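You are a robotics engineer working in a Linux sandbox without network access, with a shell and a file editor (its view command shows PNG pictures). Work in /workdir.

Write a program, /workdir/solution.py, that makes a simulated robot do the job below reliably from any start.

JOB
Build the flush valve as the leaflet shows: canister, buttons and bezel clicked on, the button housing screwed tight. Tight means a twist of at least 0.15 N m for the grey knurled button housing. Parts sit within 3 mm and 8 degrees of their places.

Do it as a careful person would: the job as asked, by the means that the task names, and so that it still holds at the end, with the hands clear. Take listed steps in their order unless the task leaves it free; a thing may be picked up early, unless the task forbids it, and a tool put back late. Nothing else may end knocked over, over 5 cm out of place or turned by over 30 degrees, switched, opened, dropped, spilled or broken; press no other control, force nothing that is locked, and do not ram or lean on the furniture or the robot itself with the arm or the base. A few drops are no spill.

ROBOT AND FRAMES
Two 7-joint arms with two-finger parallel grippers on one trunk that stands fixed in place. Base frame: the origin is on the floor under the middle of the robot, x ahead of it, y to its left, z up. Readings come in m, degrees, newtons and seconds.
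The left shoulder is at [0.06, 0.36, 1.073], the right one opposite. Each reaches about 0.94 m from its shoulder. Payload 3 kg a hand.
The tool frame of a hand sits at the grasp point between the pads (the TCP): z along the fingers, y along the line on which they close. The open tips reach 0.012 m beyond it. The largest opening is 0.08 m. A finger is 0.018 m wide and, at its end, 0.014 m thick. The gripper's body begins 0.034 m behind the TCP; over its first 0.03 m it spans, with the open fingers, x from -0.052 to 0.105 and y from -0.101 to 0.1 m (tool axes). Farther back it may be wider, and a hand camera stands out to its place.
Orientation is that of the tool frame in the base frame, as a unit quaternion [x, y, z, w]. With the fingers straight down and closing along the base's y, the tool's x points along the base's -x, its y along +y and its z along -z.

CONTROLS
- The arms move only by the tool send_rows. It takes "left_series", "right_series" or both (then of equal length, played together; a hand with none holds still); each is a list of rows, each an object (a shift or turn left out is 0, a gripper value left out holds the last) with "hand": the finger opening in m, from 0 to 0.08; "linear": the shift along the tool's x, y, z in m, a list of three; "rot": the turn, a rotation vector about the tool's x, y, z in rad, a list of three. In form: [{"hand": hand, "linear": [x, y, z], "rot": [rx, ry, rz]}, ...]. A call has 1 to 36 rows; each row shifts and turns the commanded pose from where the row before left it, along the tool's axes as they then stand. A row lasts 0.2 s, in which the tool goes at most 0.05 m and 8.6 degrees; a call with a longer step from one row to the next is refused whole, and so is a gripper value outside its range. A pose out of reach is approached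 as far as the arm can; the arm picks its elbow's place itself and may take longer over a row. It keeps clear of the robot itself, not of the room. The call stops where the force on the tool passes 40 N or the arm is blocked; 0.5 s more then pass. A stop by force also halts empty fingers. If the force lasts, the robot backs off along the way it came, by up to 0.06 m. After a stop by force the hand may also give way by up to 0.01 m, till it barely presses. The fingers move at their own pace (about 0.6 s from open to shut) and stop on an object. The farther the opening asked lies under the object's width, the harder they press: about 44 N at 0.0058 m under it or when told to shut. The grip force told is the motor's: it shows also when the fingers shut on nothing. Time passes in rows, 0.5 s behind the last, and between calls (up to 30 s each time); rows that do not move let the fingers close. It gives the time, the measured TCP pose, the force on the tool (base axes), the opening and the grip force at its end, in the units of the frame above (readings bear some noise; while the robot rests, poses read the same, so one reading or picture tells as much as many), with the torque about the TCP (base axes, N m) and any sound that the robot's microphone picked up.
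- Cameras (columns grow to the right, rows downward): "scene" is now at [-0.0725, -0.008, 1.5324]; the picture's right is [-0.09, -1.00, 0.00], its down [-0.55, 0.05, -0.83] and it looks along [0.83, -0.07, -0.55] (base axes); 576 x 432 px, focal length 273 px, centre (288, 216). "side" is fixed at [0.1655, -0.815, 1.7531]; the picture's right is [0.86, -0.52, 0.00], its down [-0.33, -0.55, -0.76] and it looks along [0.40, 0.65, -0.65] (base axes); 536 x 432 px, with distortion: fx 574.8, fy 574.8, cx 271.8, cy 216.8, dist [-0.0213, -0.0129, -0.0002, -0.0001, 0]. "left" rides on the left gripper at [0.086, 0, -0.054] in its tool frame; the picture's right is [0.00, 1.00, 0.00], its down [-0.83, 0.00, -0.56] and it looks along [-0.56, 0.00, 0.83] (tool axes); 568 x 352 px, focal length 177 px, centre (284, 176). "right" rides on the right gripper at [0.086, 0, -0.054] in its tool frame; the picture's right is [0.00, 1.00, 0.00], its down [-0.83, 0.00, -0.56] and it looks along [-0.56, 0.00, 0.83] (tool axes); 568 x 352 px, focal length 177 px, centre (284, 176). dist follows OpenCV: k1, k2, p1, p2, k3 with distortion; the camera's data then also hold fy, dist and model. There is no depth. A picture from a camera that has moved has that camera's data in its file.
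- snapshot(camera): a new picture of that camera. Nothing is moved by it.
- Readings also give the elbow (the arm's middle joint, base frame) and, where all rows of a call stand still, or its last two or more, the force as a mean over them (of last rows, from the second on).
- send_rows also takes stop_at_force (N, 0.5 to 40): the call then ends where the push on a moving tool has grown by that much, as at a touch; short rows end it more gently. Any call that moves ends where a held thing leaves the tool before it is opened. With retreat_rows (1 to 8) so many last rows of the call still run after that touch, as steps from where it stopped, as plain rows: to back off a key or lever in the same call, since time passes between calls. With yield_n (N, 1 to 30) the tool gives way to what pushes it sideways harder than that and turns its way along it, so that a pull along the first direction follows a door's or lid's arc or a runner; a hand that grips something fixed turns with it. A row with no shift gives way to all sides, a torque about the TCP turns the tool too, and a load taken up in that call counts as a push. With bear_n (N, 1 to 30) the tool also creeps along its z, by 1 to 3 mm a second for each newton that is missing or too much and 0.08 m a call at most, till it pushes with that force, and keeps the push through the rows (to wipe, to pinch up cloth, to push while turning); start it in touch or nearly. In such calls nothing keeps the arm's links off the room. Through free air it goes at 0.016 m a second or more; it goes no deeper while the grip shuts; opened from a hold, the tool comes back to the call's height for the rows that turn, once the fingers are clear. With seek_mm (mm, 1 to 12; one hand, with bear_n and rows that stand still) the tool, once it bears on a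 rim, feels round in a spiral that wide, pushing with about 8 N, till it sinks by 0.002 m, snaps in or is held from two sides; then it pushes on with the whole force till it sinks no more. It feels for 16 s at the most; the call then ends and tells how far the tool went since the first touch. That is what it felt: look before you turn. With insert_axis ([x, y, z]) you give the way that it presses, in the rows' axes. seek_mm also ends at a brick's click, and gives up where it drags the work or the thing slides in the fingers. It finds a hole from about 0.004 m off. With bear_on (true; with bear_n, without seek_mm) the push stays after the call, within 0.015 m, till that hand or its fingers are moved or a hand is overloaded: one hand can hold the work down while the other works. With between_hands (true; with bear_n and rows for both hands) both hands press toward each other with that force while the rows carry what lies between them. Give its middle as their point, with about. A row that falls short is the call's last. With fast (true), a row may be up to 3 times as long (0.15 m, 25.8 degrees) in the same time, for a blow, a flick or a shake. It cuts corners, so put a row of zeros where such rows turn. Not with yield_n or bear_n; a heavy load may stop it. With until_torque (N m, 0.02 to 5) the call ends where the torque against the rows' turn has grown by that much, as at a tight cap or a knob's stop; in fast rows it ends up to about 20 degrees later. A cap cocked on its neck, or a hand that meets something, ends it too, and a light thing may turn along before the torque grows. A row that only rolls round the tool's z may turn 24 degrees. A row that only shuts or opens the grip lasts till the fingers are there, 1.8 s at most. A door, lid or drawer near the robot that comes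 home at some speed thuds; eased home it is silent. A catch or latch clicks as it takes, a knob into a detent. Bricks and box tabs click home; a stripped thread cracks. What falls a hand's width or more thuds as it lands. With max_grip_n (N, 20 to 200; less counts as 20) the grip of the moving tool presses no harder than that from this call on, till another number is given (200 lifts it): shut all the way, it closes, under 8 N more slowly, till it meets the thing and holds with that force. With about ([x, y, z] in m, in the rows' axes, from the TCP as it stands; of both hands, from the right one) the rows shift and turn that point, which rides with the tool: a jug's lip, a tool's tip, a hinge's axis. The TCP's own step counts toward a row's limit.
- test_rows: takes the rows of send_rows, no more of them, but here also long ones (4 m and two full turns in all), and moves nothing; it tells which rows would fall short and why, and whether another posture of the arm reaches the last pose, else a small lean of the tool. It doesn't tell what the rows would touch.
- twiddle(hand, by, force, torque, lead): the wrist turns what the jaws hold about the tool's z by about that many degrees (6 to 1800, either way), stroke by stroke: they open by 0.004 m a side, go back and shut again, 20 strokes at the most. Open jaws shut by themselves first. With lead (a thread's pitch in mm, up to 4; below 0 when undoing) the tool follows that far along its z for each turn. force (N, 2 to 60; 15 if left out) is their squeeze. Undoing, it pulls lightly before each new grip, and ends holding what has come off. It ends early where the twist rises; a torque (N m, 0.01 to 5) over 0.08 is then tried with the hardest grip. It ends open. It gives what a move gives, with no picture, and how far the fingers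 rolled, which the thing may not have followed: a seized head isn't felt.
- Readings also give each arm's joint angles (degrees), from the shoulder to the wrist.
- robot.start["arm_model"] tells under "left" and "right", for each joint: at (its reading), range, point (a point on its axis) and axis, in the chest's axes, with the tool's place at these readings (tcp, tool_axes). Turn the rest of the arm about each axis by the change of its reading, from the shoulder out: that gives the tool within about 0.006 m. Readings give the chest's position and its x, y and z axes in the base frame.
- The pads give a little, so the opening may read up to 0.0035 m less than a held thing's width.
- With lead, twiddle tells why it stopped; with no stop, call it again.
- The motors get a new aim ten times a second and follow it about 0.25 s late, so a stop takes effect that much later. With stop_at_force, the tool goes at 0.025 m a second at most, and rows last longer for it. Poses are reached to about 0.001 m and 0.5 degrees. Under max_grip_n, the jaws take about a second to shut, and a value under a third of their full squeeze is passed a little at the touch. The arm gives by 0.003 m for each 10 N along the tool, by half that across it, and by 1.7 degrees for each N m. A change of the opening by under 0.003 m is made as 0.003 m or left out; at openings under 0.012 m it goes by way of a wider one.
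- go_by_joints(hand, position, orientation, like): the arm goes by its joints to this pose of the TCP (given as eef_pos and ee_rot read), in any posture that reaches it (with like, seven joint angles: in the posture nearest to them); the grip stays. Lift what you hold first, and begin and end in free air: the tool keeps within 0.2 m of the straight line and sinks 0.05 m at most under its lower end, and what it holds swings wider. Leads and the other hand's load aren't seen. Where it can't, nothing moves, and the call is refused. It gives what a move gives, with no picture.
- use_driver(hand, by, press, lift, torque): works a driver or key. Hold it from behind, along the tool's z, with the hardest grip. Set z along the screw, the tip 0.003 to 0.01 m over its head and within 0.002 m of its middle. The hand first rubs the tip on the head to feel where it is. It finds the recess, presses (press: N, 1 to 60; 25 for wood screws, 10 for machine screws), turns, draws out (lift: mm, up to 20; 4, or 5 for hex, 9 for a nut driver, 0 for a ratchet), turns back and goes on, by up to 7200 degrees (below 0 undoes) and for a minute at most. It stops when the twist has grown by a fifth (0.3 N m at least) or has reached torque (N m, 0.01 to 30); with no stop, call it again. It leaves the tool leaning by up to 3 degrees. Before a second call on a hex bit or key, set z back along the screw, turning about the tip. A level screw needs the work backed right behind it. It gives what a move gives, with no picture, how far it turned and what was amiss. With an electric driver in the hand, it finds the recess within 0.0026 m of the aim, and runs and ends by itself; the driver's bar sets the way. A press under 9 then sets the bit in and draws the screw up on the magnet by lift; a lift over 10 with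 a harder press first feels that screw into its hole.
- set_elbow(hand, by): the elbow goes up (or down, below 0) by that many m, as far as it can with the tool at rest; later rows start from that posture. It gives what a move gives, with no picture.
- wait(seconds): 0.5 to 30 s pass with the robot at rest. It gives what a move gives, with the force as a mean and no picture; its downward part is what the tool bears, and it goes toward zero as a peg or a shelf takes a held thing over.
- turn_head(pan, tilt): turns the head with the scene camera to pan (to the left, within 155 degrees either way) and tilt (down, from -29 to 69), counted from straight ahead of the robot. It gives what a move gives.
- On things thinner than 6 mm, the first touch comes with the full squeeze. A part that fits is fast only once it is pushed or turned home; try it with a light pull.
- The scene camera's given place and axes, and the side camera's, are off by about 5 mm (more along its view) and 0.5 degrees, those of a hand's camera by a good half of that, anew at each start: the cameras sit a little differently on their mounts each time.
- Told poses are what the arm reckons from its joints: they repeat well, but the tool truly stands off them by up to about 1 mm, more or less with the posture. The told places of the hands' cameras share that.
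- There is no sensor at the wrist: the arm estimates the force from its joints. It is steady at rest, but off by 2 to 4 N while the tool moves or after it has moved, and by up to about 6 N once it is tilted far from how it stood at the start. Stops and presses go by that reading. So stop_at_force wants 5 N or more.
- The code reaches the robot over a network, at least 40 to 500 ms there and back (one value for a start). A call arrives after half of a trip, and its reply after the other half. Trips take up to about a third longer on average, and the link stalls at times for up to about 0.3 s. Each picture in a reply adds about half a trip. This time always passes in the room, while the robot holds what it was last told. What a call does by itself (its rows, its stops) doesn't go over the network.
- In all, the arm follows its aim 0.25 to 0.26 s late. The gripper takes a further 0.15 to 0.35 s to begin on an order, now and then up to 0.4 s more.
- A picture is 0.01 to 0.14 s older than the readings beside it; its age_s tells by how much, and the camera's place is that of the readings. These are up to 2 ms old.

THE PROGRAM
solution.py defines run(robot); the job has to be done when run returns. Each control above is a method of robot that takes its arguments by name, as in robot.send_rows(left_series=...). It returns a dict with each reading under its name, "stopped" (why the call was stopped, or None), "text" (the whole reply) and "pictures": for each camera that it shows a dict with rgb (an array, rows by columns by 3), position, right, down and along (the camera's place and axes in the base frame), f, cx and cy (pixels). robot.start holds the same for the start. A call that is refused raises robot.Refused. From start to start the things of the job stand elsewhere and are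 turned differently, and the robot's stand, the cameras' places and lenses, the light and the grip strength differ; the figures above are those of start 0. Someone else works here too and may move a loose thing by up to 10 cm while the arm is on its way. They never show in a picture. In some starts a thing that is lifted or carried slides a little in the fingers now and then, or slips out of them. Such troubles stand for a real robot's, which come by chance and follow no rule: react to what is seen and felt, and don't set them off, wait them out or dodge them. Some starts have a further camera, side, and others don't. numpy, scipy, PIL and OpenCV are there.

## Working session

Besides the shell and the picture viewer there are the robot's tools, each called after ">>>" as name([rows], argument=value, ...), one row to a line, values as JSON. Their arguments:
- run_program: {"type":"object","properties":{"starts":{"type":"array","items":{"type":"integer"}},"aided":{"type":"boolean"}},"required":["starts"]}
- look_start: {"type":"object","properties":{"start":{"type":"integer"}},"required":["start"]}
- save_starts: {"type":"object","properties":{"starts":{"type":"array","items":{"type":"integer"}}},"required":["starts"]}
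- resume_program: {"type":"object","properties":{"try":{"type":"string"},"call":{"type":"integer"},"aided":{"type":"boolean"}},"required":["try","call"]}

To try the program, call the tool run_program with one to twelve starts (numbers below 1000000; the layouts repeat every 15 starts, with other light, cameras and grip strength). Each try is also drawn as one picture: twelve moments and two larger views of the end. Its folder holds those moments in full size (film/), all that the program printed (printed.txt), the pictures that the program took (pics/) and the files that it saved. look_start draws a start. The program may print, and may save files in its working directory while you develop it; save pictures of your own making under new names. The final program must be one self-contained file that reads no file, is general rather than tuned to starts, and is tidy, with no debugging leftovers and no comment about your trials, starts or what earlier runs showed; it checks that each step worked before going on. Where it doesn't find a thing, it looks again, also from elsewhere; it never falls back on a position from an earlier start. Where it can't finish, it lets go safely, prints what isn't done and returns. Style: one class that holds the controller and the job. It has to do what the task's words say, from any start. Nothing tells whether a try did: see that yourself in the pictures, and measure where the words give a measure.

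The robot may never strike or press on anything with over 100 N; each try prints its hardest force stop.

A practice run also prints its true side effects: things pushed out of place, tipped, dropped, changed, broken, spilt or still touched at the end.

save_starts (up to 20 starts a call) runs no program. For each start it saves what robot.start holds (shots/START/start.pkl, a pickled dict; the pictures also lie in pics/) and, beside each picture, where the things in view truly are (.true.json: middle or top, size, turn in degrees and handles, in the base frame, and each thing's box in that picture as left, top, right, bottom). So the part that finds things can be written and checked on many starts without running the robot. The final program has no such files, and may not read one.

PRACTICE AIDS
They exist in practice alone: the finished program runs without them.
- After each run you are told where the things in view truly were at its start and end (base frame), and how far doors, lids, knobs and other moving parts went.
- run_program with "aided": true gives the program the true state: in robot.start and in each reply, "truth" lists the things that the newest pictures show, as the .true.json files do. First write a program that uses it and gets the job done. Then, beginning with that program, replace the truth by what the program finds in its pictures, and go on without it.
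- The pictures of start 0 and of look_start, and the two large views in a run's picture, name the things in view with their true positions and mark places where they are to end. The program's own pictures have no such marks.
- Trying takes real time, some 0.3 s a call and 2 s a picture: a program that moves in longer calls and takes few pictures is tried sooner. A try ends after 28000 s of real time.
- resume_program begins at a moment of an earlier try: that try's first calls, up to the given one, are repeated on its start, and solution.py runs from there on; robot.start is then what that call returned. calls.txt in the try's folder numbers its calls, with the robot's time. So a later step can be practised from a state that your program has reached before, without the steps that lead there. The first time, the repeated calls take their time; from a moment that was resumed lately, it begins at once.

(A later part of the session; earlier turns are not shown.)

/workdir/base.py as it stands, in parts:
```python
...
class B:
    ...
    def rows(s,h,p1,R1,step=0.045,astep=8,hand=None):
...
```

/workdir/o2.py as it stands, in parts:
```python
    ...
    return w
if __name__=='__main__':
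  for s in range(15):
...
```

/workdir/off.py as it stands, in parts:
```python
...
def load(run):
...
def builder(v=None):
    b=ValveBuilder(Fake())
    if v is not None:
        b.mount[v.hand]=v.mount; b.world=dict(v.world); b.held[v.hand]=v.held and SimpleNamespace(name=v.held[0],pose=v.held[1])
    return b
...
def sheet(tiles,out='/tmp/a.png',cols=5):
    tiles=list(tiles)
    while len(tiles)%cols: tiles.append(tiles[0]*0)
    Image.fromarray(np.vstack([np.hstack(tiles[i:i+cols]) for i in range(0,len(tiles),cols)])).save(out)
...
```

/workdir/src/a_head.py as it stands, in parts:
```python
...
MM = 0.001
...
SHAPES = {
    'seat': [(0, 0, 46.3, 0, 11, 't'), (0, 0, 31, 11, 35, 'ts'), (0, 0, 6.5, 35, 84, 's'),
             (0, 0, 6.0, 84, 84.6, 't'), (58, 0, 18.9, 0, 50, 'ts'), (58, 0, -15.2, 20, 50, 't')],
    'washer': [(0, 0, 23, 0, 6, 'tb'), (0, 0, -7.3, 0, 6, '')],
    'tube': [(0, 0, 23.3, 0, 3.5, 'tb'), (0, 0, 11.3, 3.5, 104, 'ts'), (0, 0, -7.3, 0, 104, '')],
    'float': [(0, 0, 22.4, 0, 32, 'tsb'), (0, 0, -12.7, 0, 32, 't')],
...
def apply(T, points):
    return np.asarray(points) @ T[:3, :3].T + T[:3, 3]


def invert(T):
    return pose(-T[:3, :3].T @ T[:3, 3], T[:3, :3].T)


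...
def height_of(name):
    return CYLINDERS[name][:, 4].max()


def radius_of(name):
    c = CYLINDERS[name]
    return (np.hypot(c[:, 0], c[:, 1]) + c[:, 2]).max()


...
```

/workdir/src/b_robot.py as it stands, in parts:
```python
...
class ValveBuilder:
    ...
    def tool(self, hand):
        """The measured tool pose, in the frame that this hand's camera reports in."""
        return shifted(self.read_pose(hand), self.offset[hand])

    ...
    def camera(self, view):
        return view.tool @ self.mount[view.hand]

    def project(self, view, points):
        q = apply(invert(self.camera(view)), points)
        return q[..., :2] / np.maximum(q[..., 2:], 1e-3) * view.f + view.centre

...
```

>>> run_program(starts=[105,107,111,114], aided=true)

```text
start 105: the program ran to its end; ended at 67 s after 38 calls; force stops 0; side effects: flushv seat is still touched; picture: runs/016_start105/film.png
truly, at the start (base frame, m): valve seat middle [0.748, 0.018, 0.782], turned -122.0 degrees; red seal washer middle [0.796, -0.209, 0.761], turned -96.0 degrees; black piston tube middle [0.863, 0.108, 0.792], turned -74.0 degrees; yellow float middle [0.704, 0.176, 0.756], turned -95.0 degrees; steel weight ring middle [0.631, 0.098, 0.745], turned -100.0 degrees; white overflow pipe middle [0.781, -0.349, 0.81], turned -96.0 degrees; orange pipe brace middle [0.713, 0.311, 0.745], turned -80.0 degrees; blue push rod middle [0.79, -0.264, 0.763], turned -96.0 degrees; green push rod middle [0.786, -0.304, 0.763], turned -96.0 degrees; blue valve canister middle [0.808, 0.308, 0.796], turned -116.0 degrees; grey knurled button housing middle [0.593, 0.28, 0.76], turned -95.0 degrees; large flush button middle [0.647, -0.113, 0.749], turned -114.0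 degrees; small flush button middle [0.713, -0.237, 0.749], turned -81.0 degrees; chrome button bezel middle [0.575, -0.167, 0.756], turned -99.0 degrees; valve parts board middle [0.789, -0.279, 0.755], turned -96.0 degrees
truly, at the end (base frame, m): valve seat middle [0.748, 0.018, 0.782], turned -122.0 degrees; red seal washer middle [0.796, -0.209, 0.761], turned -96.0 degrees; black piston tube middle [0.863, 0.108, 0.792], turned -74.0 degrees; yellow float middle [0.704, 0.176, 0.756], turned -95.0 degrees; steel weight ring middle [0.631, 0.098, 0.745], turned -100.0 degrees; white overflow pipe middle [0.781, -0.349, 0.81], turned -96.0 degrees; orange pipe brace middle [0.713, 0.311, 0.745], turned -80.0 degrees; blue push rod middle [0.79, -0.264, 0.763], turned -96.0 degrees; green push rod middle [0.786, -0.304, 0.763], turned -96.0 degrees; blue valve canister middle [0.808, 0.308, 0.796], turned -116.0 degrees; grey knurled button housing middle [0.593, 0.28, 0.76], turned -95.0 degrees; large flush button middle [0.647, -0.113, 0.749], turned -114.0 degrees; small flush button middle [0.713, -0.237, 0.749], turned -81.0 degrees; chrome button bezel middle [0.575, -0.167, 0.756], turned -99.0 degrees; leaflet middle [1.068, 0.04, 0.873], turned -107.0 degrees; valve parts board middle [0.789, -0.279, 0.755], turned -96.0 degrees

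  File "solution.py", line 769, in draw_seat_near
    self.grasp(plan.hand, 'seat', plan.pick)
    ~~~~~~~~~~^^^^^^^^^^^^^^^^^^^^^^^^^^^^^^
  File "solution.py", line 614, in grasp
    raise Trouble(f'the fingers did not shut on the {name}')
<run_path>.Trouble: the fingers did not shut on the seat

start 107: the program ran to its end; ended at 346 s after 226 calls; force stops 0; side effects: flushv head is still touched; picture: runs/016_start107/film.png
truly, at the start (base frame, m): valve seat middle [0.709, 0.003, 0.782], turned -82.0 degrees; red seal washer middle [0.849, -0.187, 0.761], turned -89.0 degrees; black piston tube middle [0.823, 0.183, 0.792], turned -109.0 degrees; yellow float middle [0.595, 0.073, 0.756], turned -108.0 degrees; steel weight ring middle [0.653, 0.14, 0.745], turned -94.0 degrees; white overflow pipe middle [0.852, -0.327, 0.81], turned -89.0 degrees; orange pipe brace middle [0.747, 0.302, 0.745], turned -68.0 degrees; blue push rod middle [0.85, -0.242, 0.763], turned -89.0 degrees; green push rod middle [0.851, -0.282, 0.763], turned -89.0 degrees; blue valve canister middle [0.911, 0.174, 0.796], turned -87.0 degrees; grey knurled button housing middle [0.61, 0.32, 0.76], turned -66.0 degrees; large flush button middle [0.778, -0.101, 0.749], turned -61.0 degrees; small flush button middle [0.776, -0.205, 0.749], turned -83.0 degrees; chrome button bezel middle [0.611, -0.249, 0.756], turned -95.0 degrees
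truly, at the end (base frame, m): valve seat middle [0.709, 0.005, 0.782], turned -83.0 degrees; black piston tube middle [0.707, 0.021, 0.834], turned -124.0 degrees; yellow float middle [0.707, 0.021, 0.802], turned -107.0 degrees; white overflow pipe middle [0.715, -0.038, 0.824], turned 5.0 degrees; orange pipe brace middle [0.71, -0.009, 0.866], turned -83.0 degrees; blue push rod middle [0.85, -0.242, 0.763], turned -89.0 degrees; green push rod middle [0.851, -0.282, 0.763], turned -89.0 degrees; blue valve canister middle [0.707, 0.02, 0.832], turned -102.0 degrees; grey knurled button housing middle [0.611, 0.32, 0.76], turned -65.0 degrees; large flush button middle [0.778, -0.101, 0.749], turned -61.0 degrees; small flush button middle [0.776, -0.205, 0.749], turned -83.0 degrees; chrome button bezel middle [0.611, -0.249, 0.756], turned -95.0 degrees; valve parts board middle [0.85, -0.257, 0.755], turned -89.0 degrees
(name)
    ~~~~~^^^^^^
  File "solution.py", line 731, in add
    self.grasp(hand, name, plan.pick)
    ~~~~~~~~~~^^^^^^^^^^^^^^^^^^^^^^^
  File "solution.py", line 614, in grasp
    raise Trouble(f'the fingers did not shut on the {name}')
<run_path>.Trouble: the fingers did not shut on the housing

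start 111: the program ran to its end; ended at 74 s after 39 calls; force stops 0; side effects: flushv seat is still touched; picture: runs/016_start111/film.png
truly, at the start (base frame, m): valve seat middle [0.777, 0.001, 0.782], turned -110.0 degrees; red seal washer middle [0.848, -0.248, 0.761], turned -111.0 degrees; black piston tube middle [0.861, 0.143, 0.792], turned -81.0 degrees; yellow float middle [0.703, 0.192, 0.756], turned -88.0 degrees; steel weight ring middle [0.578, 0.107, 0.745], turned -74.0 degrees; white overflow pipe middle [0.798, -0.379, 0.81], turned -111.0 degrees; orange pipe brace middle [0.788, 0.297, 0.745], turned -90.0 degrees; blue push rod middle [0.828, -0.3, 0.763], turned -111.0 degrees; green push rod middle [0.814, -0.337, 0.763], turned -111.0 degrees; blue valve canister middle [0.872, 0.253, 0.796], turned -99.0 degrees; grey knurled button housing middle [0.636, 0.256, 0.76], turned -90.0 degrees; large flush button middle [0.734, -0.11, 0.749], turned -93.0 degrees; small flush button middle [0.718, -0.217, 0.749], turned -91.0 degrees; chrome button bezel middle [0.6, -0.133, 0.756], turned -107.0 degrees; valve parts board middle [0.823, -0.314, 0.755], turned -111.0 degrees
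truly, at the end (base frame, m): valve seat middle [0.778, 0.003, 0.782], turned -110.0 degrees; red seal washer middle [0.848, -0.248, 0.761], turned -111.0 degrees; black piston tube middle [0.861, 0.143, 0.792], turned -81.0 degrees; yellow float middle [0.703, 0.192, 0.756], turned -88.0 degrees; steel weight ring middle [0.578, 0.107, 0.745], turned -74.0 degrees; white overflow pipe middle [0.798, -0.379, 0.81], turned -111.0 degrees; orange pipe brace middle [0.788, 0.297, 0.745], turned -90.0 degrees; blue push rod middle [0.828, -0.3, 0.763], turned -111.0 degrees; green push rod middle [0.814, -0.337, 0.763], turned -111.0 degrees; blue valve canister middle [0.872, 0.253, 0.796], turned -99.0 degrees; grey knurled button housing middle [0.636, 0.256, 0.76], turned -90.0 degrees; large flush button middle [0.734, -0.11, 0.749], turned -93.0 degrees; small flush button middle [0.718, -0.217, 0.749], turned -91.0 degrees; chrome button bezel middle [0.6, -0.133, 0.756], turned -107.0 degrees; leaflet middle [1.054, -0.115, 0.873], turned -92.0 degrees; valve parts board middle [0.823, -0.314, 0.755], turned -111.0 degrees

  File "solution.py", line 769, in draw_seat_near
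    self.grasp(plan.hand, 'seat', plan.pick)
    ~~~~~~~~~~^^^^^^^^^^^^^^^^^^^^^^^^^^^^^^
  File "solution.py", line 614, in grasp
    raise Trouble(f'the fingers did not shut on the {name}')
<run_path>.Trouble: the fingers did not shut on the seat

start 114: the program ran to its end; ended at 71 s after 38 calls; force stops 0; side effects: flushv seat is still touched; picture: runs/016_start114/film.png
truly, at the start (base frame, m): valve seat middle [0.757, -0.013, 0.782], turned -127.0 degrees; red seal washer middle [0.84, -0.189, 0.761], turned -57.0 degrees; black piston tube middle [0.84, 0.133, 0.792], turned -67.0 degrees; yellow float middle [0.75, 0.149, 0.756], turned -76.0 degrees; steel weight ring middle [0.654, 0.12, 0.745], turned -124.0 degrees; white overflow pipe middle [0.915, -0.307, 0.81], turned -57.0 degrees; orange pipe brace middle [0.688, 0.266, 0.745], turned -55.0 degrees; blue push rod middle [0.869, -0.235, 0.763], turned -57.0 degrees; green push rod middle [0.891, -0.269, 0.763], turned -57.0 degrees; blue valve canister middle [0.813, 0.276, 0.796], turned -104.0 degrees; grey knurled button housing middle [0.571, 0.259, 0.76], turned -79.0 degrees; large flush button middle [0.627, -0.104, 0.749], turned -65.0 degrees; small flush button middle [0.724, -0.154, 0.749], turned -85.0 degrees; chrome button bezel middle [0.633, -0.206, 0.756], turned -111.0 degrees
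truly, at the end (base frame, m): valve seat middle [0.757, -0.013, 0.783], turned -127.0 degrees; red seal washer middle [0.84, -0.189, 0.761], turned -57.0 degrees; black piston tube middle [0.84, 0.133, 0.792], turned -67.0 degrees; yellow float middle [0.75, 0.149, 0.756], turned -76.0 degrees; steel weight ring middle [0.654, 0.12, 0.745], turned -124.0 degrees; white overflow pipe middle [0.915, -0.307, 0.81], turned -57.0 degrees; orange pipe brace middle [0.688, 0.266, 0.745], turned -55.0 degrees; blue push rod middle [0.869, -0.235, 0.763], turned -57.0 degrees; green push rod middle [0.891, -0.269, 0.763], turned -57.0 degrees; blue valve canister middle [0.813, 0.276, 0.796], turned -104.0 degrees; grey knurled button housing middle [0.571, 0.259, 0.76], turned -79.0 degrees; large flush button middle [0.627, -0.104, 0.749], turned -65.0 degrees; small flush button middle [0.724, -0.154, 0.749], turned -85.0 degrees; chrome button bezel middle [0.633, -0.206, 0.756], turned -111.0 degrees; valve parts board middle [0.877, -0.248, 0.755], turned -57.0 degrees; leaflet middle [1.036, 0.126, 0.873], turned -101.0 degrees

  File "solution.py", line 769, in draw_seat_near
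    self.grasp(plan.hand, 'seat', plan.pick)
    ~~~~~~~~~~^^^^^^^^^^^^^^^^^^^^^^^^^^^^^^
  File "solution.py", line 614, in grasp
    raise Trouble(f'the fingers did not shut on the {name}')
<run_path>.Trouble: the fingers did not shut on the seat
```

```bash
cd /workdir; for s in 105 111 114; do grep -v '^ *File\|^    [a-z~^]' runs/016_start$s/log.txt | cut -c1-220| tail -9; done; cut -c1-200 runs/016_start107/log.txt
```

```text
[28 54s] ===== seat left [-30. -25.   0.]
[34 62s]     fit ['seat']  3 d [ 0.11 -0.02  0.72] r [-0.    0.    0.56] share 0.81
[34 62s]     fit ['seat']  3 d [-0.    0.    0.02] r [-0.  0. -0.] share 0.82
[37 66s]    settle [-0.08 -0.09  0.04]
[38 67s] grip 15.4 36.7 [0.4, -0.7, -0.5]
[38 67s] Traceback (most recent call last):
                    ~~~~~~~~~~~~~~~~^^
<run_path>.Trouble: the fingers did not shut on the seat

[34 66s]     fit ['seat']  3 d [ 0.08 -0.76  0.41] r [-0.    0.   -0.34] share 0.38
[34 66s]     fit ['seat']  3 d [-0.02 -0.06  0.15] r [-0.    0.   -0.12] share 0.38
[37 70s]    settle [0.43 0.26 0.16]
[38 72s]    settle [ 0.33  0.06 -0.14]
[39 74s] grip 15.299999999999999 35.9 [0.2, 0.0, -3.3]
[39 74s] Traceback (most recent call last):
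                    ~~~~~~~~~~~~~~~~^^
<run_path>.Trouble: the fingers did not shut on the seat

[28 56s] ===== seat right [-40.   0.   0.]
[34 65s]     fit ['seat']  3 d [-0.83  0.15  0.  ] r [-0.  -0.   0.5] share 0.60
[34 65s]     fit ['seat']  3 d [-0.18 -0.08  0.09] r [-0.   -0.    0.03] share 0.63
[37 69s]    settle [ 0.16 -0.1  -0.17]
[38 70s] grip 15.4 34.6 [0.6, -0.6, 0.1]
[38 70s] Traceback (most recent call last):
                    ~~~~~~~~~~~~~~~~^^
<run_path>.Trouble: the fingers did not shut on the seat

[15 28s] mount left [ 2.41  0.45 -4.23] [ 0.11  0.05 -0.19]
[28 54s] mount right [-0.75  3.32 -1.57] [ 0.22 -0.31 -0.16]
[28 54s] == checkpoint survey
[28 54s] == checkpoint seat
[28 54s] ===== washer right pitch 20 rolls -20 -10 drop 9
[32 60s]     fit ['washer']  2 d [-1.94 -1.34  0.05] r [-0. -0.  0.] share 0.76
[35 64s]    settle [-0.79  0.68 -0.46]
[36 66s]    settle [ 0.51 -0.32  0.24]
[37 68s]    settle [ 0.01 -0.12 -0.16]
[38 70s] grip 45.900000000000006 30.1 [-0.5, 1.6, -1.6]
[45 77s]     fit ['seat']  3 d [ 0.03 -0.5  -0.12] r [-0.   -0.    0.17] share 0.41
[45 77s]     fit ['seat']  3 d [-0.04 -0.17  0.08] r [-0.   -0.   -0.07] share 0.41
[45 77s]     fit ['washer'] H 3 d [-0.29 -0.65 -0.33] r [ 0.48 -0.23 -0.34] share 0.57
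[46 79s]    settle [ 0.02 -0.02  0.04]
[47 82s]   >> stopped in row 11 (right hand): the force on the tool changed by as mu 
[47 82s] entry True [ 0.01 -0.34 46.04] 0.32 [-1.1, 1.0, -1.1] 45.900000000000006
[48 83s]    settle [0.19 0.12 0.1 ]
[49 85s]   >> stopped in row 6 (right hand): the force on the tool changed by as muc 
[49 85s] entry True [ 0.77  0.46 47.05] 0.36 [-0.6, 2.0, -0.4] 45.900000000000006
[50 86s]    settle [ 0.27 -0.01 -0.41]
[51 88s]   >> stopped in row 7 (right hand): the force on the tool changed by as muc 
[51 88s] entry True [-0.08  0.31 46.84] 0.27 [-0.5, 2.1, -1.0] 45.900000000000006
[52 89s]    settle [0.28 0.34 0.1 ]
[53 91s]    settle [-0.92  0.14 -0.2 ]
[54 93s]    settle [ 0.18 -0.06 -0.2 ]
[55 96s] entry False [-0.26 -0.42 40.05] 0.10 [-0.7, -2.6, 0.2] 45.900000000000006
[56 99s] down False [-0.26 -0.31  9.94] 0.06 [0.4, -0.4, 0.4] 45.900000000000006
[59 102s]     fit ['washer']  1 d [-0.5   0.18 -0.41] r [-0.  0.  0.] share 0.71
[59 102s] truth washer [707.  19. 776.] yaw -80.0 tilt 0.00;
[59 102s] == checkpoint washer
[59 102s] ===== tube left pitch 5 rolls 0 0 drop 0
[66 112s]     fit ['tube']  3 d [ 0.43 -0.36 -0.94] r [ 0. -0. -0.] share 0.52
[69 116s]    settle [ 0.06 -0.67  0.45]
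[70 118s]    settle [ 0.16  0.63 -0.05]
[71 120s]    settle [-0.04  0.63 -0.45]
[72 122s]    settle [ 0.56 -0.37 -0.35]
[73 123s] grip 22.599999999999998 30.0 [0.5, 0.9, 1.3]
[80 130s]     fit ['seat', 'washer']  3 d [ 0.95  0.47 -0.4 ] r [-0.    0.   -1.14] share 0.65
[80 130s]     fit ['seat']  3 d [ 0.13 -0.06 -0.11] r [ 0.    0.   -0.14] share 0.65
[80 130s]     fit ['tube'] H 3 d [-0.21  0.47  0.84] r [ 0.23 -0.2  -0.04] share 0.66
[81 132s]    settle [-0.3  -0.36  0.05]
[82 133s]    settle [0.1  0.34 0.15]
[83 135s] entry False [ 0.5   0.14 35.55] 0.03 [2.2, 0.7, 1.1] 22.599999999999998
[84 139s] down False [ 0.56  0.45 -1.65] 0.20 [1.6, -0.4, 3.5] 22.599999999999998
[87 142s]     fit ['tube']  1 d [-0.38  0.55 -1.08] r [-0.  0.  0.] share 0.53
[87 142s] truth tube [706.  19. 782.] yaw -124.0 tilt 0.00;
[87 142s] == checkpoint tube
[87 142s] ===== float left pitch 0 rolls 0 0 drop 43
[93 150s]     fit ['float']  3 d [-0.   -0.17 -0.95] r [-0. -0. -0.] share 0.68
[96 154s]    settle [-0.02  0.39  0.13]
[97 155s]    settle [-0.12 -0.01 -0.27]
[98 157s] grip 43.8 29.7 [-0.3, 1.2, 0.6]
[105 165s]     fit ['seat', 'washer', 'tube']  3 d [-0.08  0.36 -0.09] r [-0.    0.    0.15] share 0.60
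[105 165s]     fit ['tube']  3 d [-0.42  0.21 -0.42] r [-0.  0. -0.] share 0.50
[105 165s]     fit ['float'] H 3 d [ 0.18  0.37 -0.05] r [-0.1   0.25  0.  ] share 0.33
[106 167s]    settle [ 0.42 -0.46 -0.14]
[107 169s]    settle [ 0.12  0.14 -0.14]
[108 172s] entry False [ 0.23  0.29 92.56] 0.23 [-0.5, -0.1, 2.8] 43.8
[109 176s] down False [ 0.22  0.44 43.06] 0.24 [-1.4, 0.5, 2.2] 43.8
[112 179s]     fit ['float']  1 d [-0.06  0.23 -0.54] r [ 0. -0.  0.] share 0.74
[112 179s] truth float [706.  19. 786.] yaw -107.0 tilt 0.00;
[112 179s] == checkpoint float
[112 179s] ===== ring left pitch 0 rolls -10 0 drop 22
[118 187s]     fit ['ring']  3 d [ 1.04 -0.66 -1.56] r [ 0.  0. -0.] share 0.74
[121 190s]    settle [ 0.36 -0.17  0.  ]
[122 192s]    settle [ 0.06 -0.17  0.5 ]
[123 194s] grip 36.6 29.8 [0.1, -0.2, 1.8]
[130 201s]     fit ['seat', 'washer', 'tube', 'float']  3 d [ 0.03  0.13 -0.15] r [-0.    0.   -0.01] share 0.66
[130 201s]     fit ['tube']  3 d [-0.32  0.21 -0.28] r [-0.  0. -0.] share 0.47
[130 201s]     fit ['ring'] H 3 d [0.07 0.65 0.06] r [-0.09  0.62  0.  ] share 0.70
[131 203s]    settle [-0.11  0.22 -0.06]
[132 206s] entry False [-0.09  0.09 60.94] 0.25 [0.0, 0.1, 1.0] 36.6
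[133 209s] down False [ 0.11 -0.31 21.74] 0.25 [0.9, 0.1, 0.4] 36.6
[136 213s]     fit ['ring']  1 d [ 0.18 -0.37  0.35] r [-0.  0. -0.] share 0.66
[136 213s] truth ring [706.  19. 818.] yaw -91.0 tilt 0.00;
[136 213s] == checkpoint ring
[136 213s] ===== canister left pitch 45 rolls 0 0 drop 0
[142 220s]     fit ['canister']  3 d [ 0.58 -0.67 -0.32] r [-0.  0.  0.] share 0.49
[145 224s]    settle [ 0.07 -0.08  0.27]
[146 226s] grip 31.7 30.3 [-1.6, 0.0, 2.2]
[153 232s]     fit ['seat', 'washer', 'tube', 'float', 'ring']  3 d [ 0.82 -0.79 -0.06] r [-0.   -0.   -0.03] share 0.57
[153 232s]     fit ['tube']  3 d [ 0.18 -0.03 -0.19] r [-0. -0.  0.] share 0.74
[153 232s]     fit ['canister'] H 3 d [0.26 0.45 0.28] r [ 0.14  0.31 -0.28] share 0.86
[154 234s]    settle [-0.33 -0.29  0.04]
[155 236s]    settle [-0.03 -0.29  0.04]
[156 238s] entry False [ -0.21   0.55 102.34] 0.26 [-0.3, 1.1, 0.2] 31.7
[157 246s]   >> stopped in row 36 (left hand): the force on the tool changed by as muc 
[157 246s] down True [2.02 0.52 2.56] 0.59 [0.1, 1.3, 3.3] 31.7
[158 249s]   >> stopped in row 12 (left hand): the force on the tool changed by as muc {'heard': 'snap'}
[158 249s] click 28.0 [ 3.56 -0.    1.37] 1.18 [-0.7, -0.7, 4.1] 31.7
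[161 252s]     fit ['canister']  1 d [-0.1   0.56  0.84] r [ 0. -0.  0.] share 0.33
[161 252s] truth canister [707.  20. 776.] yaw -102.0 tilt 0.00;
[161 252s] == checkpoint canister
[161 252s] ===== pipe right pitch 10 rolls 0 -70 drop 0
[168 262s]     fit ['pipe']  3 d [-3.54  0.74  0.55] r [ 0.32  1.11 -0.  ] share 0.52
[171 266s]    settle [-0.42  0.23 -0.39]
[172 268s]    settle [-0.12  0.43  0.11]
[173 270s]    settle [-0.22  0.53 -0.19]
[174 272s]    settle [ 0.18 -0.67  0.11]
[175 273s] grip 29.1 29.9 [0.9, 2.1, -0.9]
[182 282s]     fit ['seat', 'washer', 'tube', 'float', 'ring', 'canister']  3 d [ 0.34  0.78 -0.36] r [-0.   -0.   -0.46] share 0.49
[182 282s]     fit ['seat']  3 d [-0.03 -0.22 -0.06] r [0.   0.   0.01] share 0.44
[182 282s]     fit ['pipe'] H 3 d [0.61 0.18 0.11] r [-0.13  0.32  0.05] share 0.67
[183 284s]    settle [ 0.16 -0.24  0.46]
[184 286s] entry False [-0.95  0.51 20.76] 0.14 [2.1, 1.0, -0.9] 29.1
[185 288s] down False [-0.1   0.68  1.86] 0.13 [-0.9, -0.5, 8.1] 29.1
[188 292s]     fit ['pipe']  1 d [-0.11 -0.19  0.14] r [ 0. -0. -0.] share 0.58
[188 292s] truth pipe [715. -38. 762.] yaw 5.0 tilt 0.00;
[188 292s] == checkpoint pipe
[188 292s] ===== brace left pitch 0 rolls -63 -53 drop 0
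[195 302s]     fit ['brace']  3 d [ 1.47 -0.63 -1.68] r [ 0.  0. -0.] share 0.89
[198 305s]    settle [0.44 0.21 0.23]
[199 306s]    settle [-0.06 -0.39  0.03]
[200 309s] grip 44.2 29.6 [-0.6, 1.2, 0.2]
[207 317s]     fit ['seat', 'washer', 'tube', 'float', 'ring', 'canister', 'pipe']  3 d [-0.31 -0.08 -0.38] r [ 0.   -0.   -0.62] share 0.52
[207 317s]     fit ['canister']  3 d [-0.06  0.03 -0.09] r [ 0. -0.  0.] share 0.64
[207 317s]     fit ['brace'] H 3 d [-0.02  0.9   0.53] r [0.05 0.08 0.11] share 0.72
[208 319s]    settle [ 0.46 -0.1   0.42]
[209 321s]    settle [ 0.46 -0.2   0.12]
[210 323s]    settle [-0.22  0.1   0.02]
[211 325s] entry False [ 0.18 -0.   20.22] 0.24 [0.4, 0.0, 0.3] 44.2
[212 327s] down False [-0.1   0.09  1.12] 0.15 [-1.6, 1.6, 6.7] 44.2
[215 331s]     fit ['brace']  1 d [ 0.1  -0.26  0.06] r [ 0.   -0.   -0.56] share 0.39
[215 331s] truth brace [710.  -9. 857.] yaw -83.0 tilt 0.00;
[215 331s] == checkpoint brace
[215 331s] ===== housing left pitch 0 rolls -50 -13 drop 0
[221 338s]     fit ['housing']  3 d [ 0.74 -0.03 -1.46] r [ 0.    0.   -0.14] share 0.79
[224 342s]    settle [ 0.34 -0.19  0.64]
[225 344s]    settle [-0.06  0.31 -0.46]
[226 346s] grip 53.0 29.7 [0.5, 1.8, 0.5]
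[226 346s] Traceback (most recent call last):
  File "solution.py", line 834, in run
    b.add(name); b.checkpoint(name)
    ~~~~~^^^^^^
  File "solution.py", line 731, in add
    self.grasp(hand, name, plan.pick)
    ~~~~~~~~~~^^^^^^^^^^^^^^^^^^^^^^^
  File "solution.py", line 614, in grasp
    raise Trouble(f'the fingers did not shut on the {name}')
<run_path>.Trouble: the fingers did not shut on the housing
```

```bash
cd /workdir && python - <<'E'
from off import *
tiles=[]
for run in ('016_start105','016_start111','016_start114'):
    V,tr=load(run); ns=sorted(V)[-3:]
    for n in ns:
        v=V[n]; b=builder(v); T=[kw for k,c,kw,_,_ in tr if c=='fit'][-1]['out'][0]['seat']
        uv=b.project(v,apply(T,[0.01,0,0.045])); z=4; S=480
        A=np.array([[z,0,S/2-z*uv[0]],[0,z,S/2-z*uv[1]]]); tiles.append(cv2.warpAffine(v.rgb,A,(S,S),flags=cv2.INTER_CUBIC))
sheet(tiles,cols=3)
E
```

```text
(no output)
```

View /tmp/a.png

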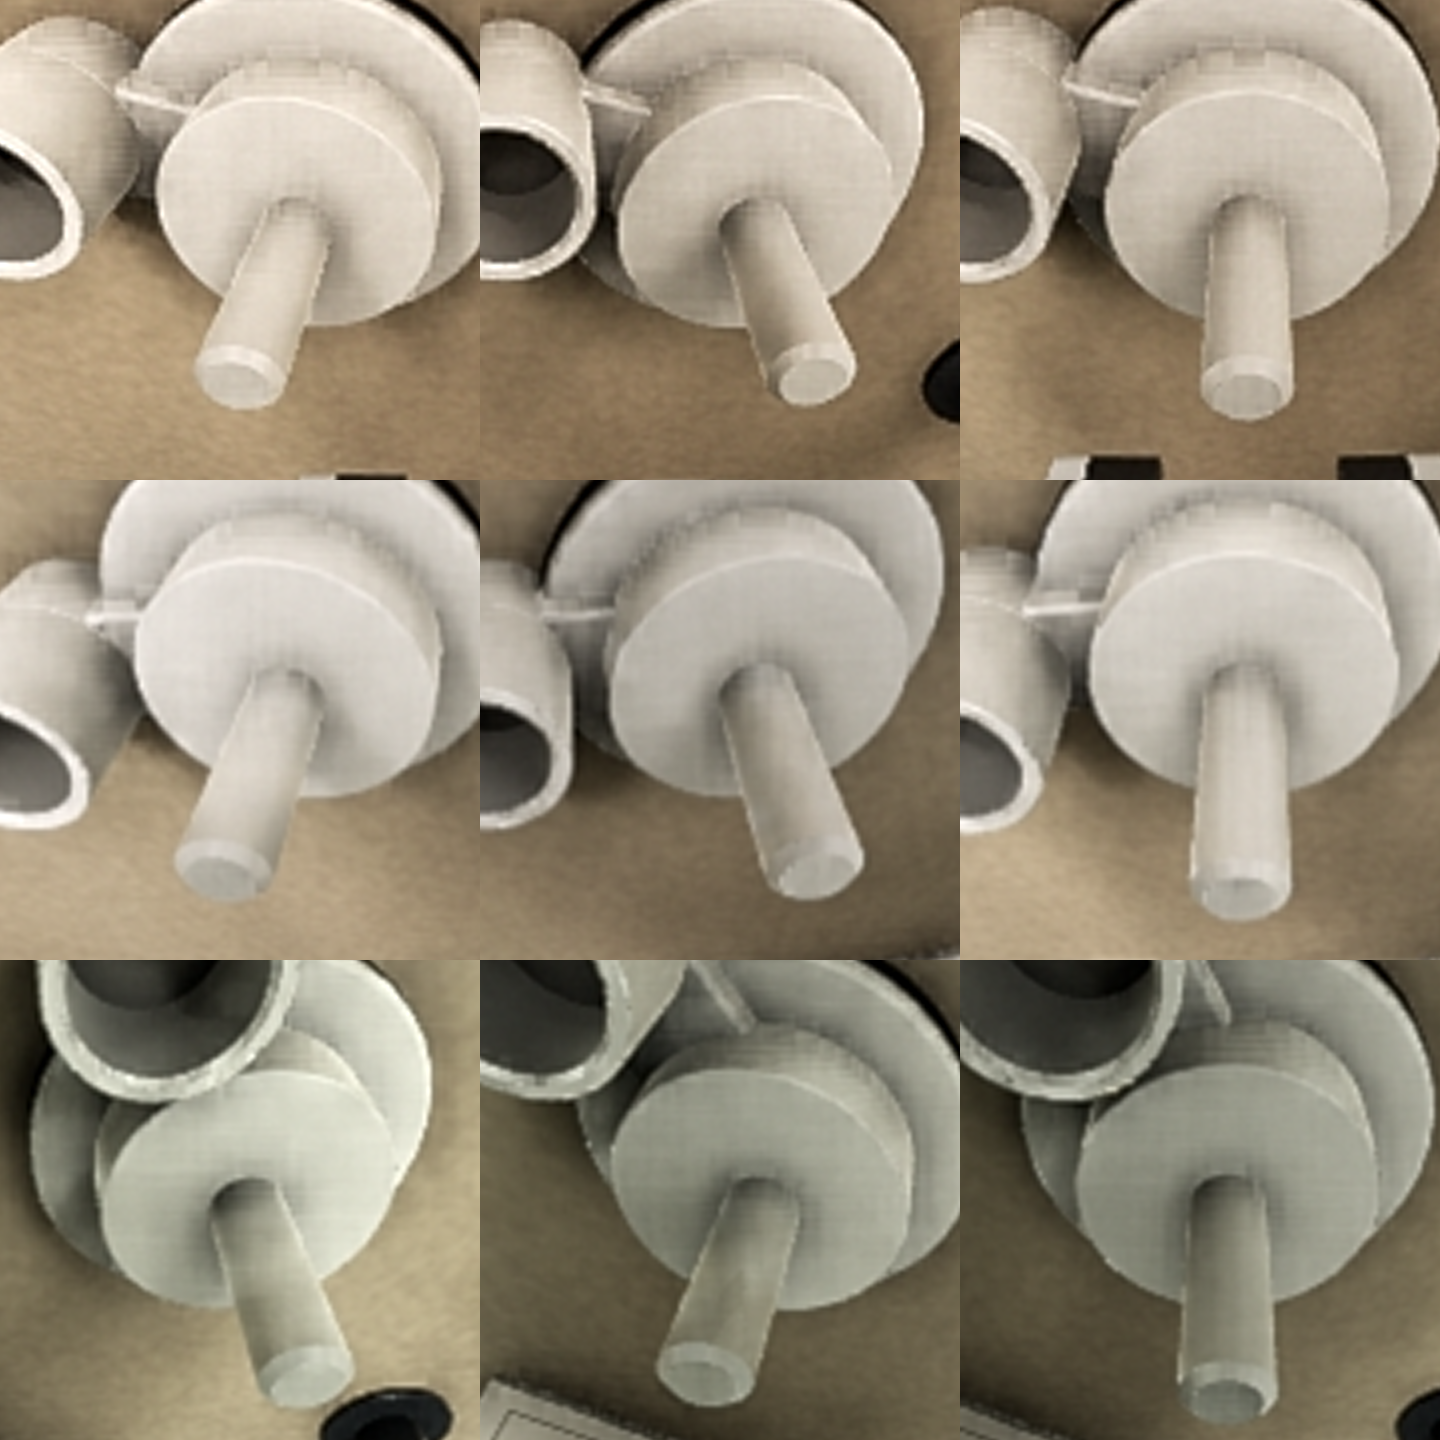

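```bash
cd /workdir && cat > o3.py <<'E'
"""(r,z) maps of edge strength"""
from off import *
import matplotlib; matplotlib.use('Agg'); import matplotlib.pyplot as plt
def groups(runs):
    G=[]
    for run in runs:
        try: V,tr=load(run)
        except Exception as e: print(run,e); continue
        last={}
        for n,c,kw,_,_ in tr:
            if c=='fit' and len(kw['views'])>=2 and all(k in V for k in kw['views']):
                for name,T in kw['out'][0].items():
                    last[name,n,bool(kw['kw'].get('in_hand'))]=SimpleNamespace(run=run,n=n,name=name,T=T,views=[V[k] for k in kw['views']],in_hand=bool(kw['kw'].get('in_hand')),kw=kw,share=kw['out'][1],alone=len(kw['things'])==1)
        G+=last.values()
    return G
def strength(b,v,P,Tn):
    uv=b.project(v,P); t=b.project(v,P+1e-4*Tn)-uv; nrm=t[...,::-1]*[1,-1]/(np.linalg.norm(t,axis=-1,keepdims=True)+1e-9)
    sh=uv.shape[:-1]; uv=uv.reshape(sh[0],-1,2).astype(np.float32); nrm=nrm.reshape(sh[0],-1,2).astype(np.float32)
    a=uv+.5*nrm; c=uv-.5*nrm
    d=cv2.remap(v.image,a[...,0],a[...,1],cv2.INTER_CUBIC)-cv2.remap(v.image,c[...,0],c[...,1],cv2.INTER_CUBIC)
    return np.sqrt(np.linalg.norm(d,axis=-1)).reshape(sh)
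def rzmap(G,cx,cy,rs,zs):
    R,Z=np.meshgrid(rs,zs); M=0; S=0; a=np.linspace(0,2*np.pi,40,endpoint=False)
    for g in G:
        for v in g.views:
            b=builder(v); b.mount=g.kw['mount']; T=v.tool@g.T if g.in_hand else g.T
            P=np.stack([cx+R[...,None]*np.cos(a),cy+R[...,None]*np.sin(a),Z[...,None]+0*a],-1)*MM; Tn=np.stack([-np.sin(a),np.cos(a),0*a],-1)
            M=M+strength(b,v,apply(T,P),Tn@T[:3,:3].T).mean(-1)
            e=apply(invert(T),b.camera(v)[:3,3])/MM; d=np.hypot(e[0]-cx,e[1]-cy); t=np.arctan2(e[1]-cy,e[0]-cx)+np.arccos(np.clip(R/d,-1,1))[...,None]*[-1,1]
            P=np.stack([cx+R[...,None]*np.cos(t),cy+R[...,None]*np.sin(t),Z[...,None]+0*t],-1)*MM
            S=S+strength(b,v,apply(T,P),T[:3,2]).mean(-1)
    return M,S
if __name__=='__main__':
    G=groups(sys.argv[1].split(',')); items=[x.split(':') for x in sys.argv[2].split(',')]
    fig,ax=plt.subplots(2,len(items),figsize=(16,12),squeeze=False)
    for k,it in enumerate(items):
        name=it[0]; cx=float(it[1]) if len(it)>1 else 0
        g=[x for x in G if x.name==name and x.alone and (x.in_hand or name not in x.kw['world'] or x.T[2,3]<0.765)]
        if name=='seat': g=[x for x in g if x.kw['world']['washer'][0,3]>0.79]
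        rmax=float(it[2]) if len(it)>2 else radius_of(name)/MM+4; z0,z1=(float(it[3]),float(it[4])) if len(it)>3 else (-4,height_of(name)/MM+5)
        rs=np.arange(1,rmax,.25); zs=np.arange(z0,z1,.25 if z1-z0<60 else .5)
        for j,A in enumerate(rzmap(g,cx,0,rs,zs)):
            ax[j,k].imshow(A,origin='lower',extent=[rs[0]-.125,rs[-1]+.125,zs[0],zs[-1]],aspect='auto',cmap='inferno'); ax[j,k].set_title('%s n=%d'%(name,len(g))); ax[j,k].minorticks_on()
        for x,y,r,f,t,e in SHAPES[name]:
            if abs(x-cx)<.1:
                for j in (0,1): ax[j,k].plot([abs(r)]*2,[f,t],'c+',ms=8); ax[j,k].set_xlim(rs[0],rs[-1]); ax[j,k].set_ylim(zs[0],zs[-1])
    plt.tight_layout(); plt.savefig('/tmp/a.png',dpi=90)
E
python -c "import matplotlib; print(matplotlib.__version__)"; R=$(ls runs | grep -E '^0(07|08|09|1)' | tr '\n' ',' | sed 's/,$//'); time python o3.py $R "seat:0:50:-2:90,seat:58:24:0:60,washer,tube"
```

```text
Traceback (most recent call last):
  File "<string>", line 1, in <module>
    import matplotlib; print(matplotlib.__version__)
    ^^^^^^^^^^^^^^^^^
ModuleNotFoundError: No module named 'matplotlib'
Traceback (most recent call last):
  File "/workdir/o3.py", line 3, in <module>
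    import matplotlib; matplotlib.use('Agg'); import matplotlib.pyplot as plt
    ^^^^^^^^^^^^^^^^^
ModuleNotFoundError: No module named 'matplotlib'

real	0m0.377s
user	0m0.531s
sys	0m0.044s
```

```bash
cd /workdir && python - <<'E'
s=open('o3.py').read()
s=s.replace("import matplotlib; matplotlib.use('Agg'); import matplotlib.pyplot as plt","from scipy import ndimage")
s=s[:s.index("if __name__")]+'''
def panel(A,rs,zs,name,cx,W=360,H=520):
    im=cv2.applyColorMap(cv2.resize(np.uint8(255*(A-A.min())/np.ptp(A)),(W,H),interpolation=cv2.INTER_CUBIC)[::-1].copy(),cv2.COLORMAP_INFERNO)[...,::-1].copy()
    X=lambda r:int((r-rs[0]+.125)/(rs[-1]-rs[0]+.25)*W); Y=lambda z:int(H-(z-zs[0])/(zs[-1]-zs[0])*H)
    for r in range(5,int(rs[-1]),5): cv2.putText(im,str(r),(X(r)-6,H-8),0,.35,(0,255,0)); cv2.line(im,(X(r),H-5),(X(r),H),(0,255,0))
    for z in range(0,int(zs[-1]),5 if zs[-1]<60 else 10): cv2.putText(im,str(z),(6,Y(z)+3),0,.35,(0,255,0)); cv2.line(im,(0,Y(z)),(4,Y(z)),(0,255,0))
    for x,y,r,f,t,e in SHAPES[name]:
        if abs(x-cx)<.1:
            for z in (f,t): cv2.drawMarker(im,(X(abs(r)),Y(z)),(0,255,255),0,7)
    cv2.putText(im,name,(30,14),0,.5,(0,255,0)); return im
if __name__=='__main__':
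    G=groups(sys.argv[1].split(',')); items=[x.split(':') for x in sys.argv[2].split(',')]; rows=[[],[]]
    for k,it in enumerate(items):
        name=it[0]; cx=float(it[1]) if len(it)>1 else 0
        g=[x for x in G if x.name==name and x.alone and (x.in_hand or x.T[2,3]<0.76)]
        if name=='seat': g=[x for x in g if 'washer' not in x.kw['world'] or x.kw['world']['washer'][2,3]<0.765]
        rmax=float(it[2]) if len(it)>2 else radius_of(name)/MM+4; z0,z1=(float(it[3]),float(it[4])) if len(it)>3 else (-4,height_of(name)/MM+5)
        rs=np.arange(1,rmax,.25); zs=np.arange(z0,z1,.25 if z1-z0<60 else .5)
        M,S=rzmap(g,cx,0,rs,zs)
        for j,A in enumerate((M,S)): rows[j].append(panel(A,rs,zs,name,cx))
        pk=np.argwhere(M==ndimage.maximum_filter(M,5)); pk=sorted(pk,key=lambda p:-M[tuple(p)])[:7]
        print(name,cx,len(g),' '.join('(%.2f %.2f %.2f)'%(rs[j],zs[i],M[i,j]/M.max()) for i,j in pk))
    sheet(rows[0]+rows[1],cols=len(items))
'''
open('o3.py','w').write(s)
E
R=$(ls runs | grep -E '^0(07|08|09|1)' | tr '\n' ',' | sed 's/,$//'); time python o3.py $R "seat:0:50:-2:90,seat:58:24:0:60,washer,tube"
```

```text
seat 0.0 5 (46.25 11.50 1.00) (31.25 35.00 0.89) (7.75 83.00 0.80) (6.00 84.50 0.78) (1.75 26.50 0.68) (35.50 29.50 0.68) (46.75 0.50 0.67)
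seat 58.0 5 (15.25 50.00 1.00) (16.25 51.50 0.98) (19.00 50.50 0.81) (21.00 7.00 0.59) (21.50 10.50 0.56) (21.25 12.00 0.56) (1.00 34.00 0.55)
washer 0 4 (23.00 6.25 1.00) (5.25 3.75 0.94) (1.00 0.50 0.93) (9.00 6.25 0.91) (5.50 9.25 0.86) (26.75 4.75 0.86) (2.25 10.75 0.81)
tube 0 4 (23.50 2.00 1.00) (11.25 104.00 0.97) (9.75 105.00 0.87) (1.00 108.50 0.81) (22.75 90.50 0.51) (11.75 52.00 0.49) (11.75 56.50 0.49)
real	0m11.399s
user	0m10.996s
sys	0m1.400s
```

View /tmp/a.png

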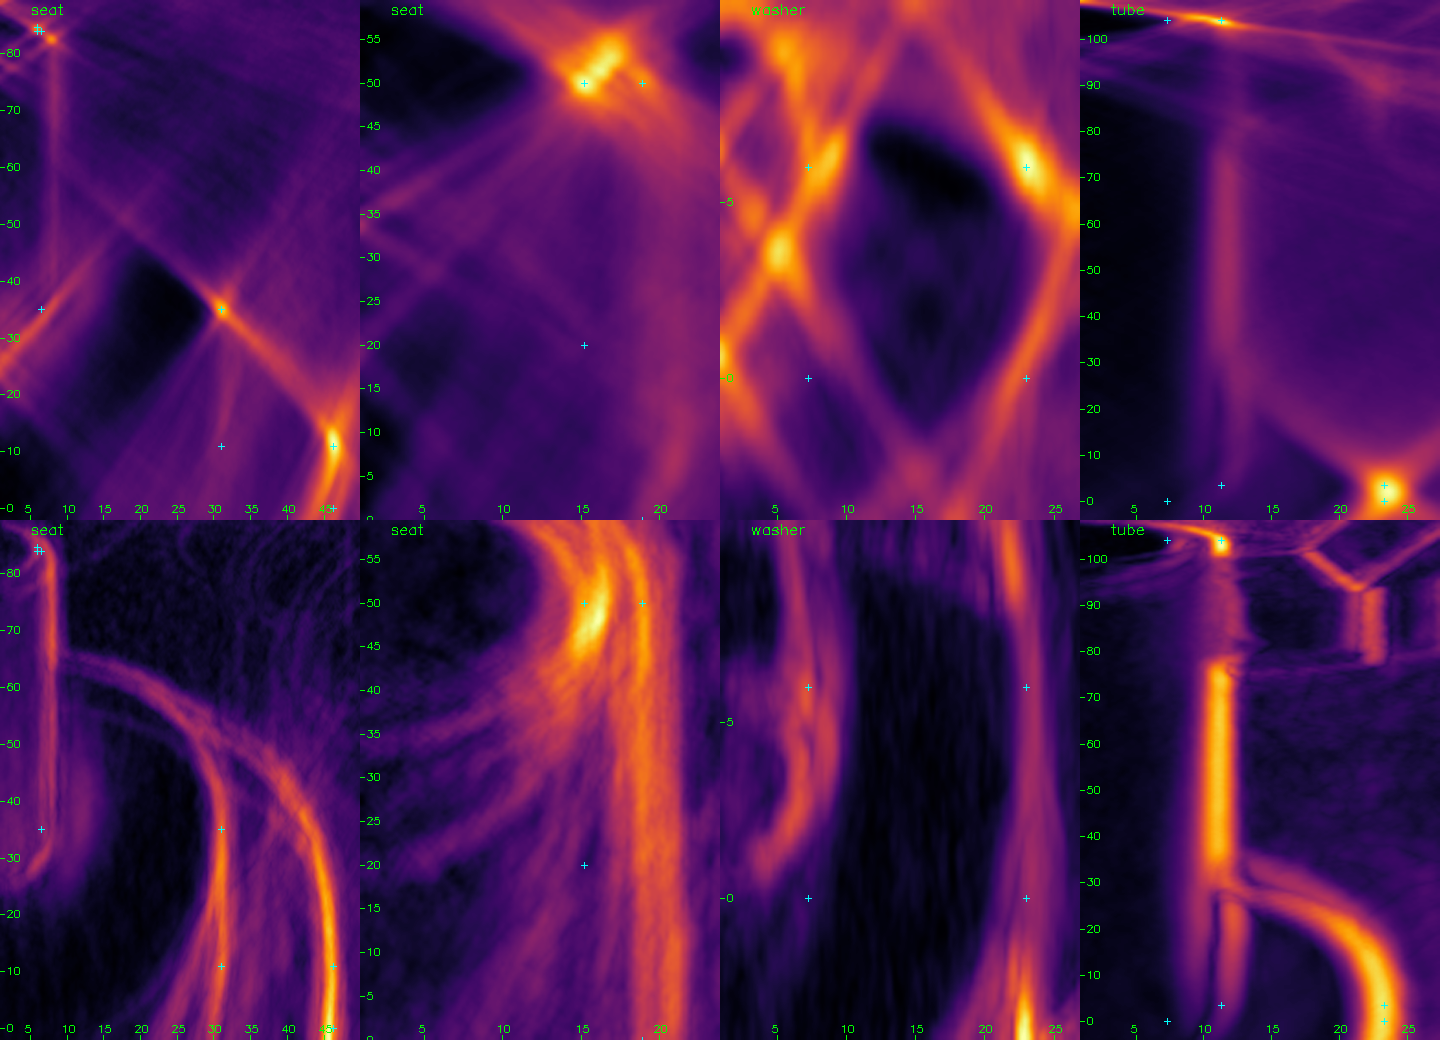

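```bash
cd /workdir && R=$(ls runs | grep -E '^0(07|08|09|1)' | tr '\n' ',' | sed 's/,$//'); python o3.py $R "float,ring,canister,pipe,brace:29:27:-4:15"; cp /tmp/a.png /tmp/a1.png;  python o3.py $R "housing,housing:-9.5:12:30:46,housing:13.5:12:30:46,bezel,bezel:-9.5:18:25:40,bezel:13.5:14:25:40";cp /tmp/a.png /tmp/a2.png; python o3.py $R "green rod,blue rod,small button,large button"; python - <<'E'
import cv2,numpy as np
ims=[cv2.imread(f) for f in('/tmp/a1.png','/tmp/a2.png','/tmp/a.png')]
ims=[cv2.resize(i[:520],None,fx=.75,fy=.75,interpolation=cv2.INTER_AREA) for i in ims]; W=max(i.shape[1] for i in ims)
cv2.imwrite('/tmp/b.png',np.vstack([np.pad(i,((0,0),(0,W-i.shape[1]),(0,0))) for i in ims]))
E
```

```text
float 0 4 (12.00 31.00 1.00) (22.50 31.75 0.91) (13.25 32.50 0.85) (1.00 17.00 0.75) (15.25 35.25 0.63) (22.75 1.00 0.63) (16.50 36.75 0.59)
ring 0 4 (12.25 8.50 1.00) (18.50 10.00 0.98) (19.25 9.00 0.95) (13.50 10.00 0.92) (11.50 1.75 0.86) (14.50 6.25 0.78) (15.00 5.50 0.78)
canister 0 4 (16.50 112.00 1.00) (12.00 112.00 0.83) (28.50 85.50 0.80) (13.50 113.50 0.80) (29.50 49.50 0.77) (28.50 50.50 0.77) (28.75 61.00 0.76)
pipe 0 4 (13.25 124.50 1.00) (1.00 112.00 0.70) (15.50 1.00 0.70) (4.50 129.00 0.69) (3.75 129.00 0.69) (8.75 126.00 0.64) (8.25 127.50 0.64)
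brace 29.0 4 (16.75 10.00 1.00) (19.25 11.50 0.74) (22.75 9.75 0.66) (9.25 14.00 0.63) (10.50 14.75 0.62) (10.50 4.50 0.61) (25.50 8.00 0.60)
housing 0 3 (24.00 40.00 1.00) (27.25 24.00 0.68) (27.75 0.75 0.66) (24.50 25.00 0.61) (1.00 28.25 0.60) (27.75 17.25 0.57) (24.50 27.75 0.56)
housing -9.5 3 (6.75 40.00 1.00) (1.00 33.25 0.68) (1.00 45.75 0.63) (3.50 36.25 0.55) (3.75 43.25 0.49) (2.50 31.00 0.45) (2.50 44.50 0.45)
housing 13.5 3 (5.25 40.00 1.00) (1.00 44.50 0.84) (1.00 35.25 0.65) (2.50 37.25 0.55) (6.50 42.25 0.53) (4.75 43.00 0.47) (10.00 34.75 0.38)
bezel 0 2 (27.25 33.00 1.00) (1.25 28.25 0.79) (1.00 30.25 0.78) (1.00 25.75 0.77) (1.00 12.25 0.69) (8.00 6.50 0.62) (1.00 -3.75 0.60)
bezel -9.5 2 (12.25 33.00 1.00) (6.75 38.25 0.52) (3.75 39.75 0.52) (15.00 36.00 0.49) (9.75 36.25 0.46) (5.25 25.00 0.42) (7.50 25.50 0.39)
bezel 13.5 2 (9.00 33.00 1.00) (13.75 27.25 0.60) (12.25 29.00 0.56) (4.75 37.50 0.53) (5.25 28.00 0.49) (2.75 39.25 0.48) (2.50 25.25 0.47)
green rod 0 2 (1.00 32.75 1.00) (4.00 30.50 0.89) (5.00 29.50 0.81) (1.00 -3.50 0.75) (4.50 34.75 0.74) (5.25 2.25 0.69) (1.50 -2.25 0.67)
blue rod 0 2 (5.25 30.75 1.00) (6.25 30.00 0.99) (1.00 33.75 0.98) (1.75 34.50 0.88) (1.50 -3.25 0.75) (6.50 2.25 0.75) (6.75 9.50 0.73)
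small button 0 2 (3.00 18.25 1.00) (7.50 17.75 0.75) (1.50 14.00 0.74) (4.25 17.00 0.74) (2.50 12.00 0.72) (1.00 20.00 0.69) (6.00 16.25 0.68)
large button 0 2 (4.50 18.00 1.00) (11.00 17.75 0.82) (1.00 20.75 0.69) (2.50 9.00 0.68) (9.00 15.00 0.64) (10.50 14.75 0.62) (3.50 6.25 0.59)
```

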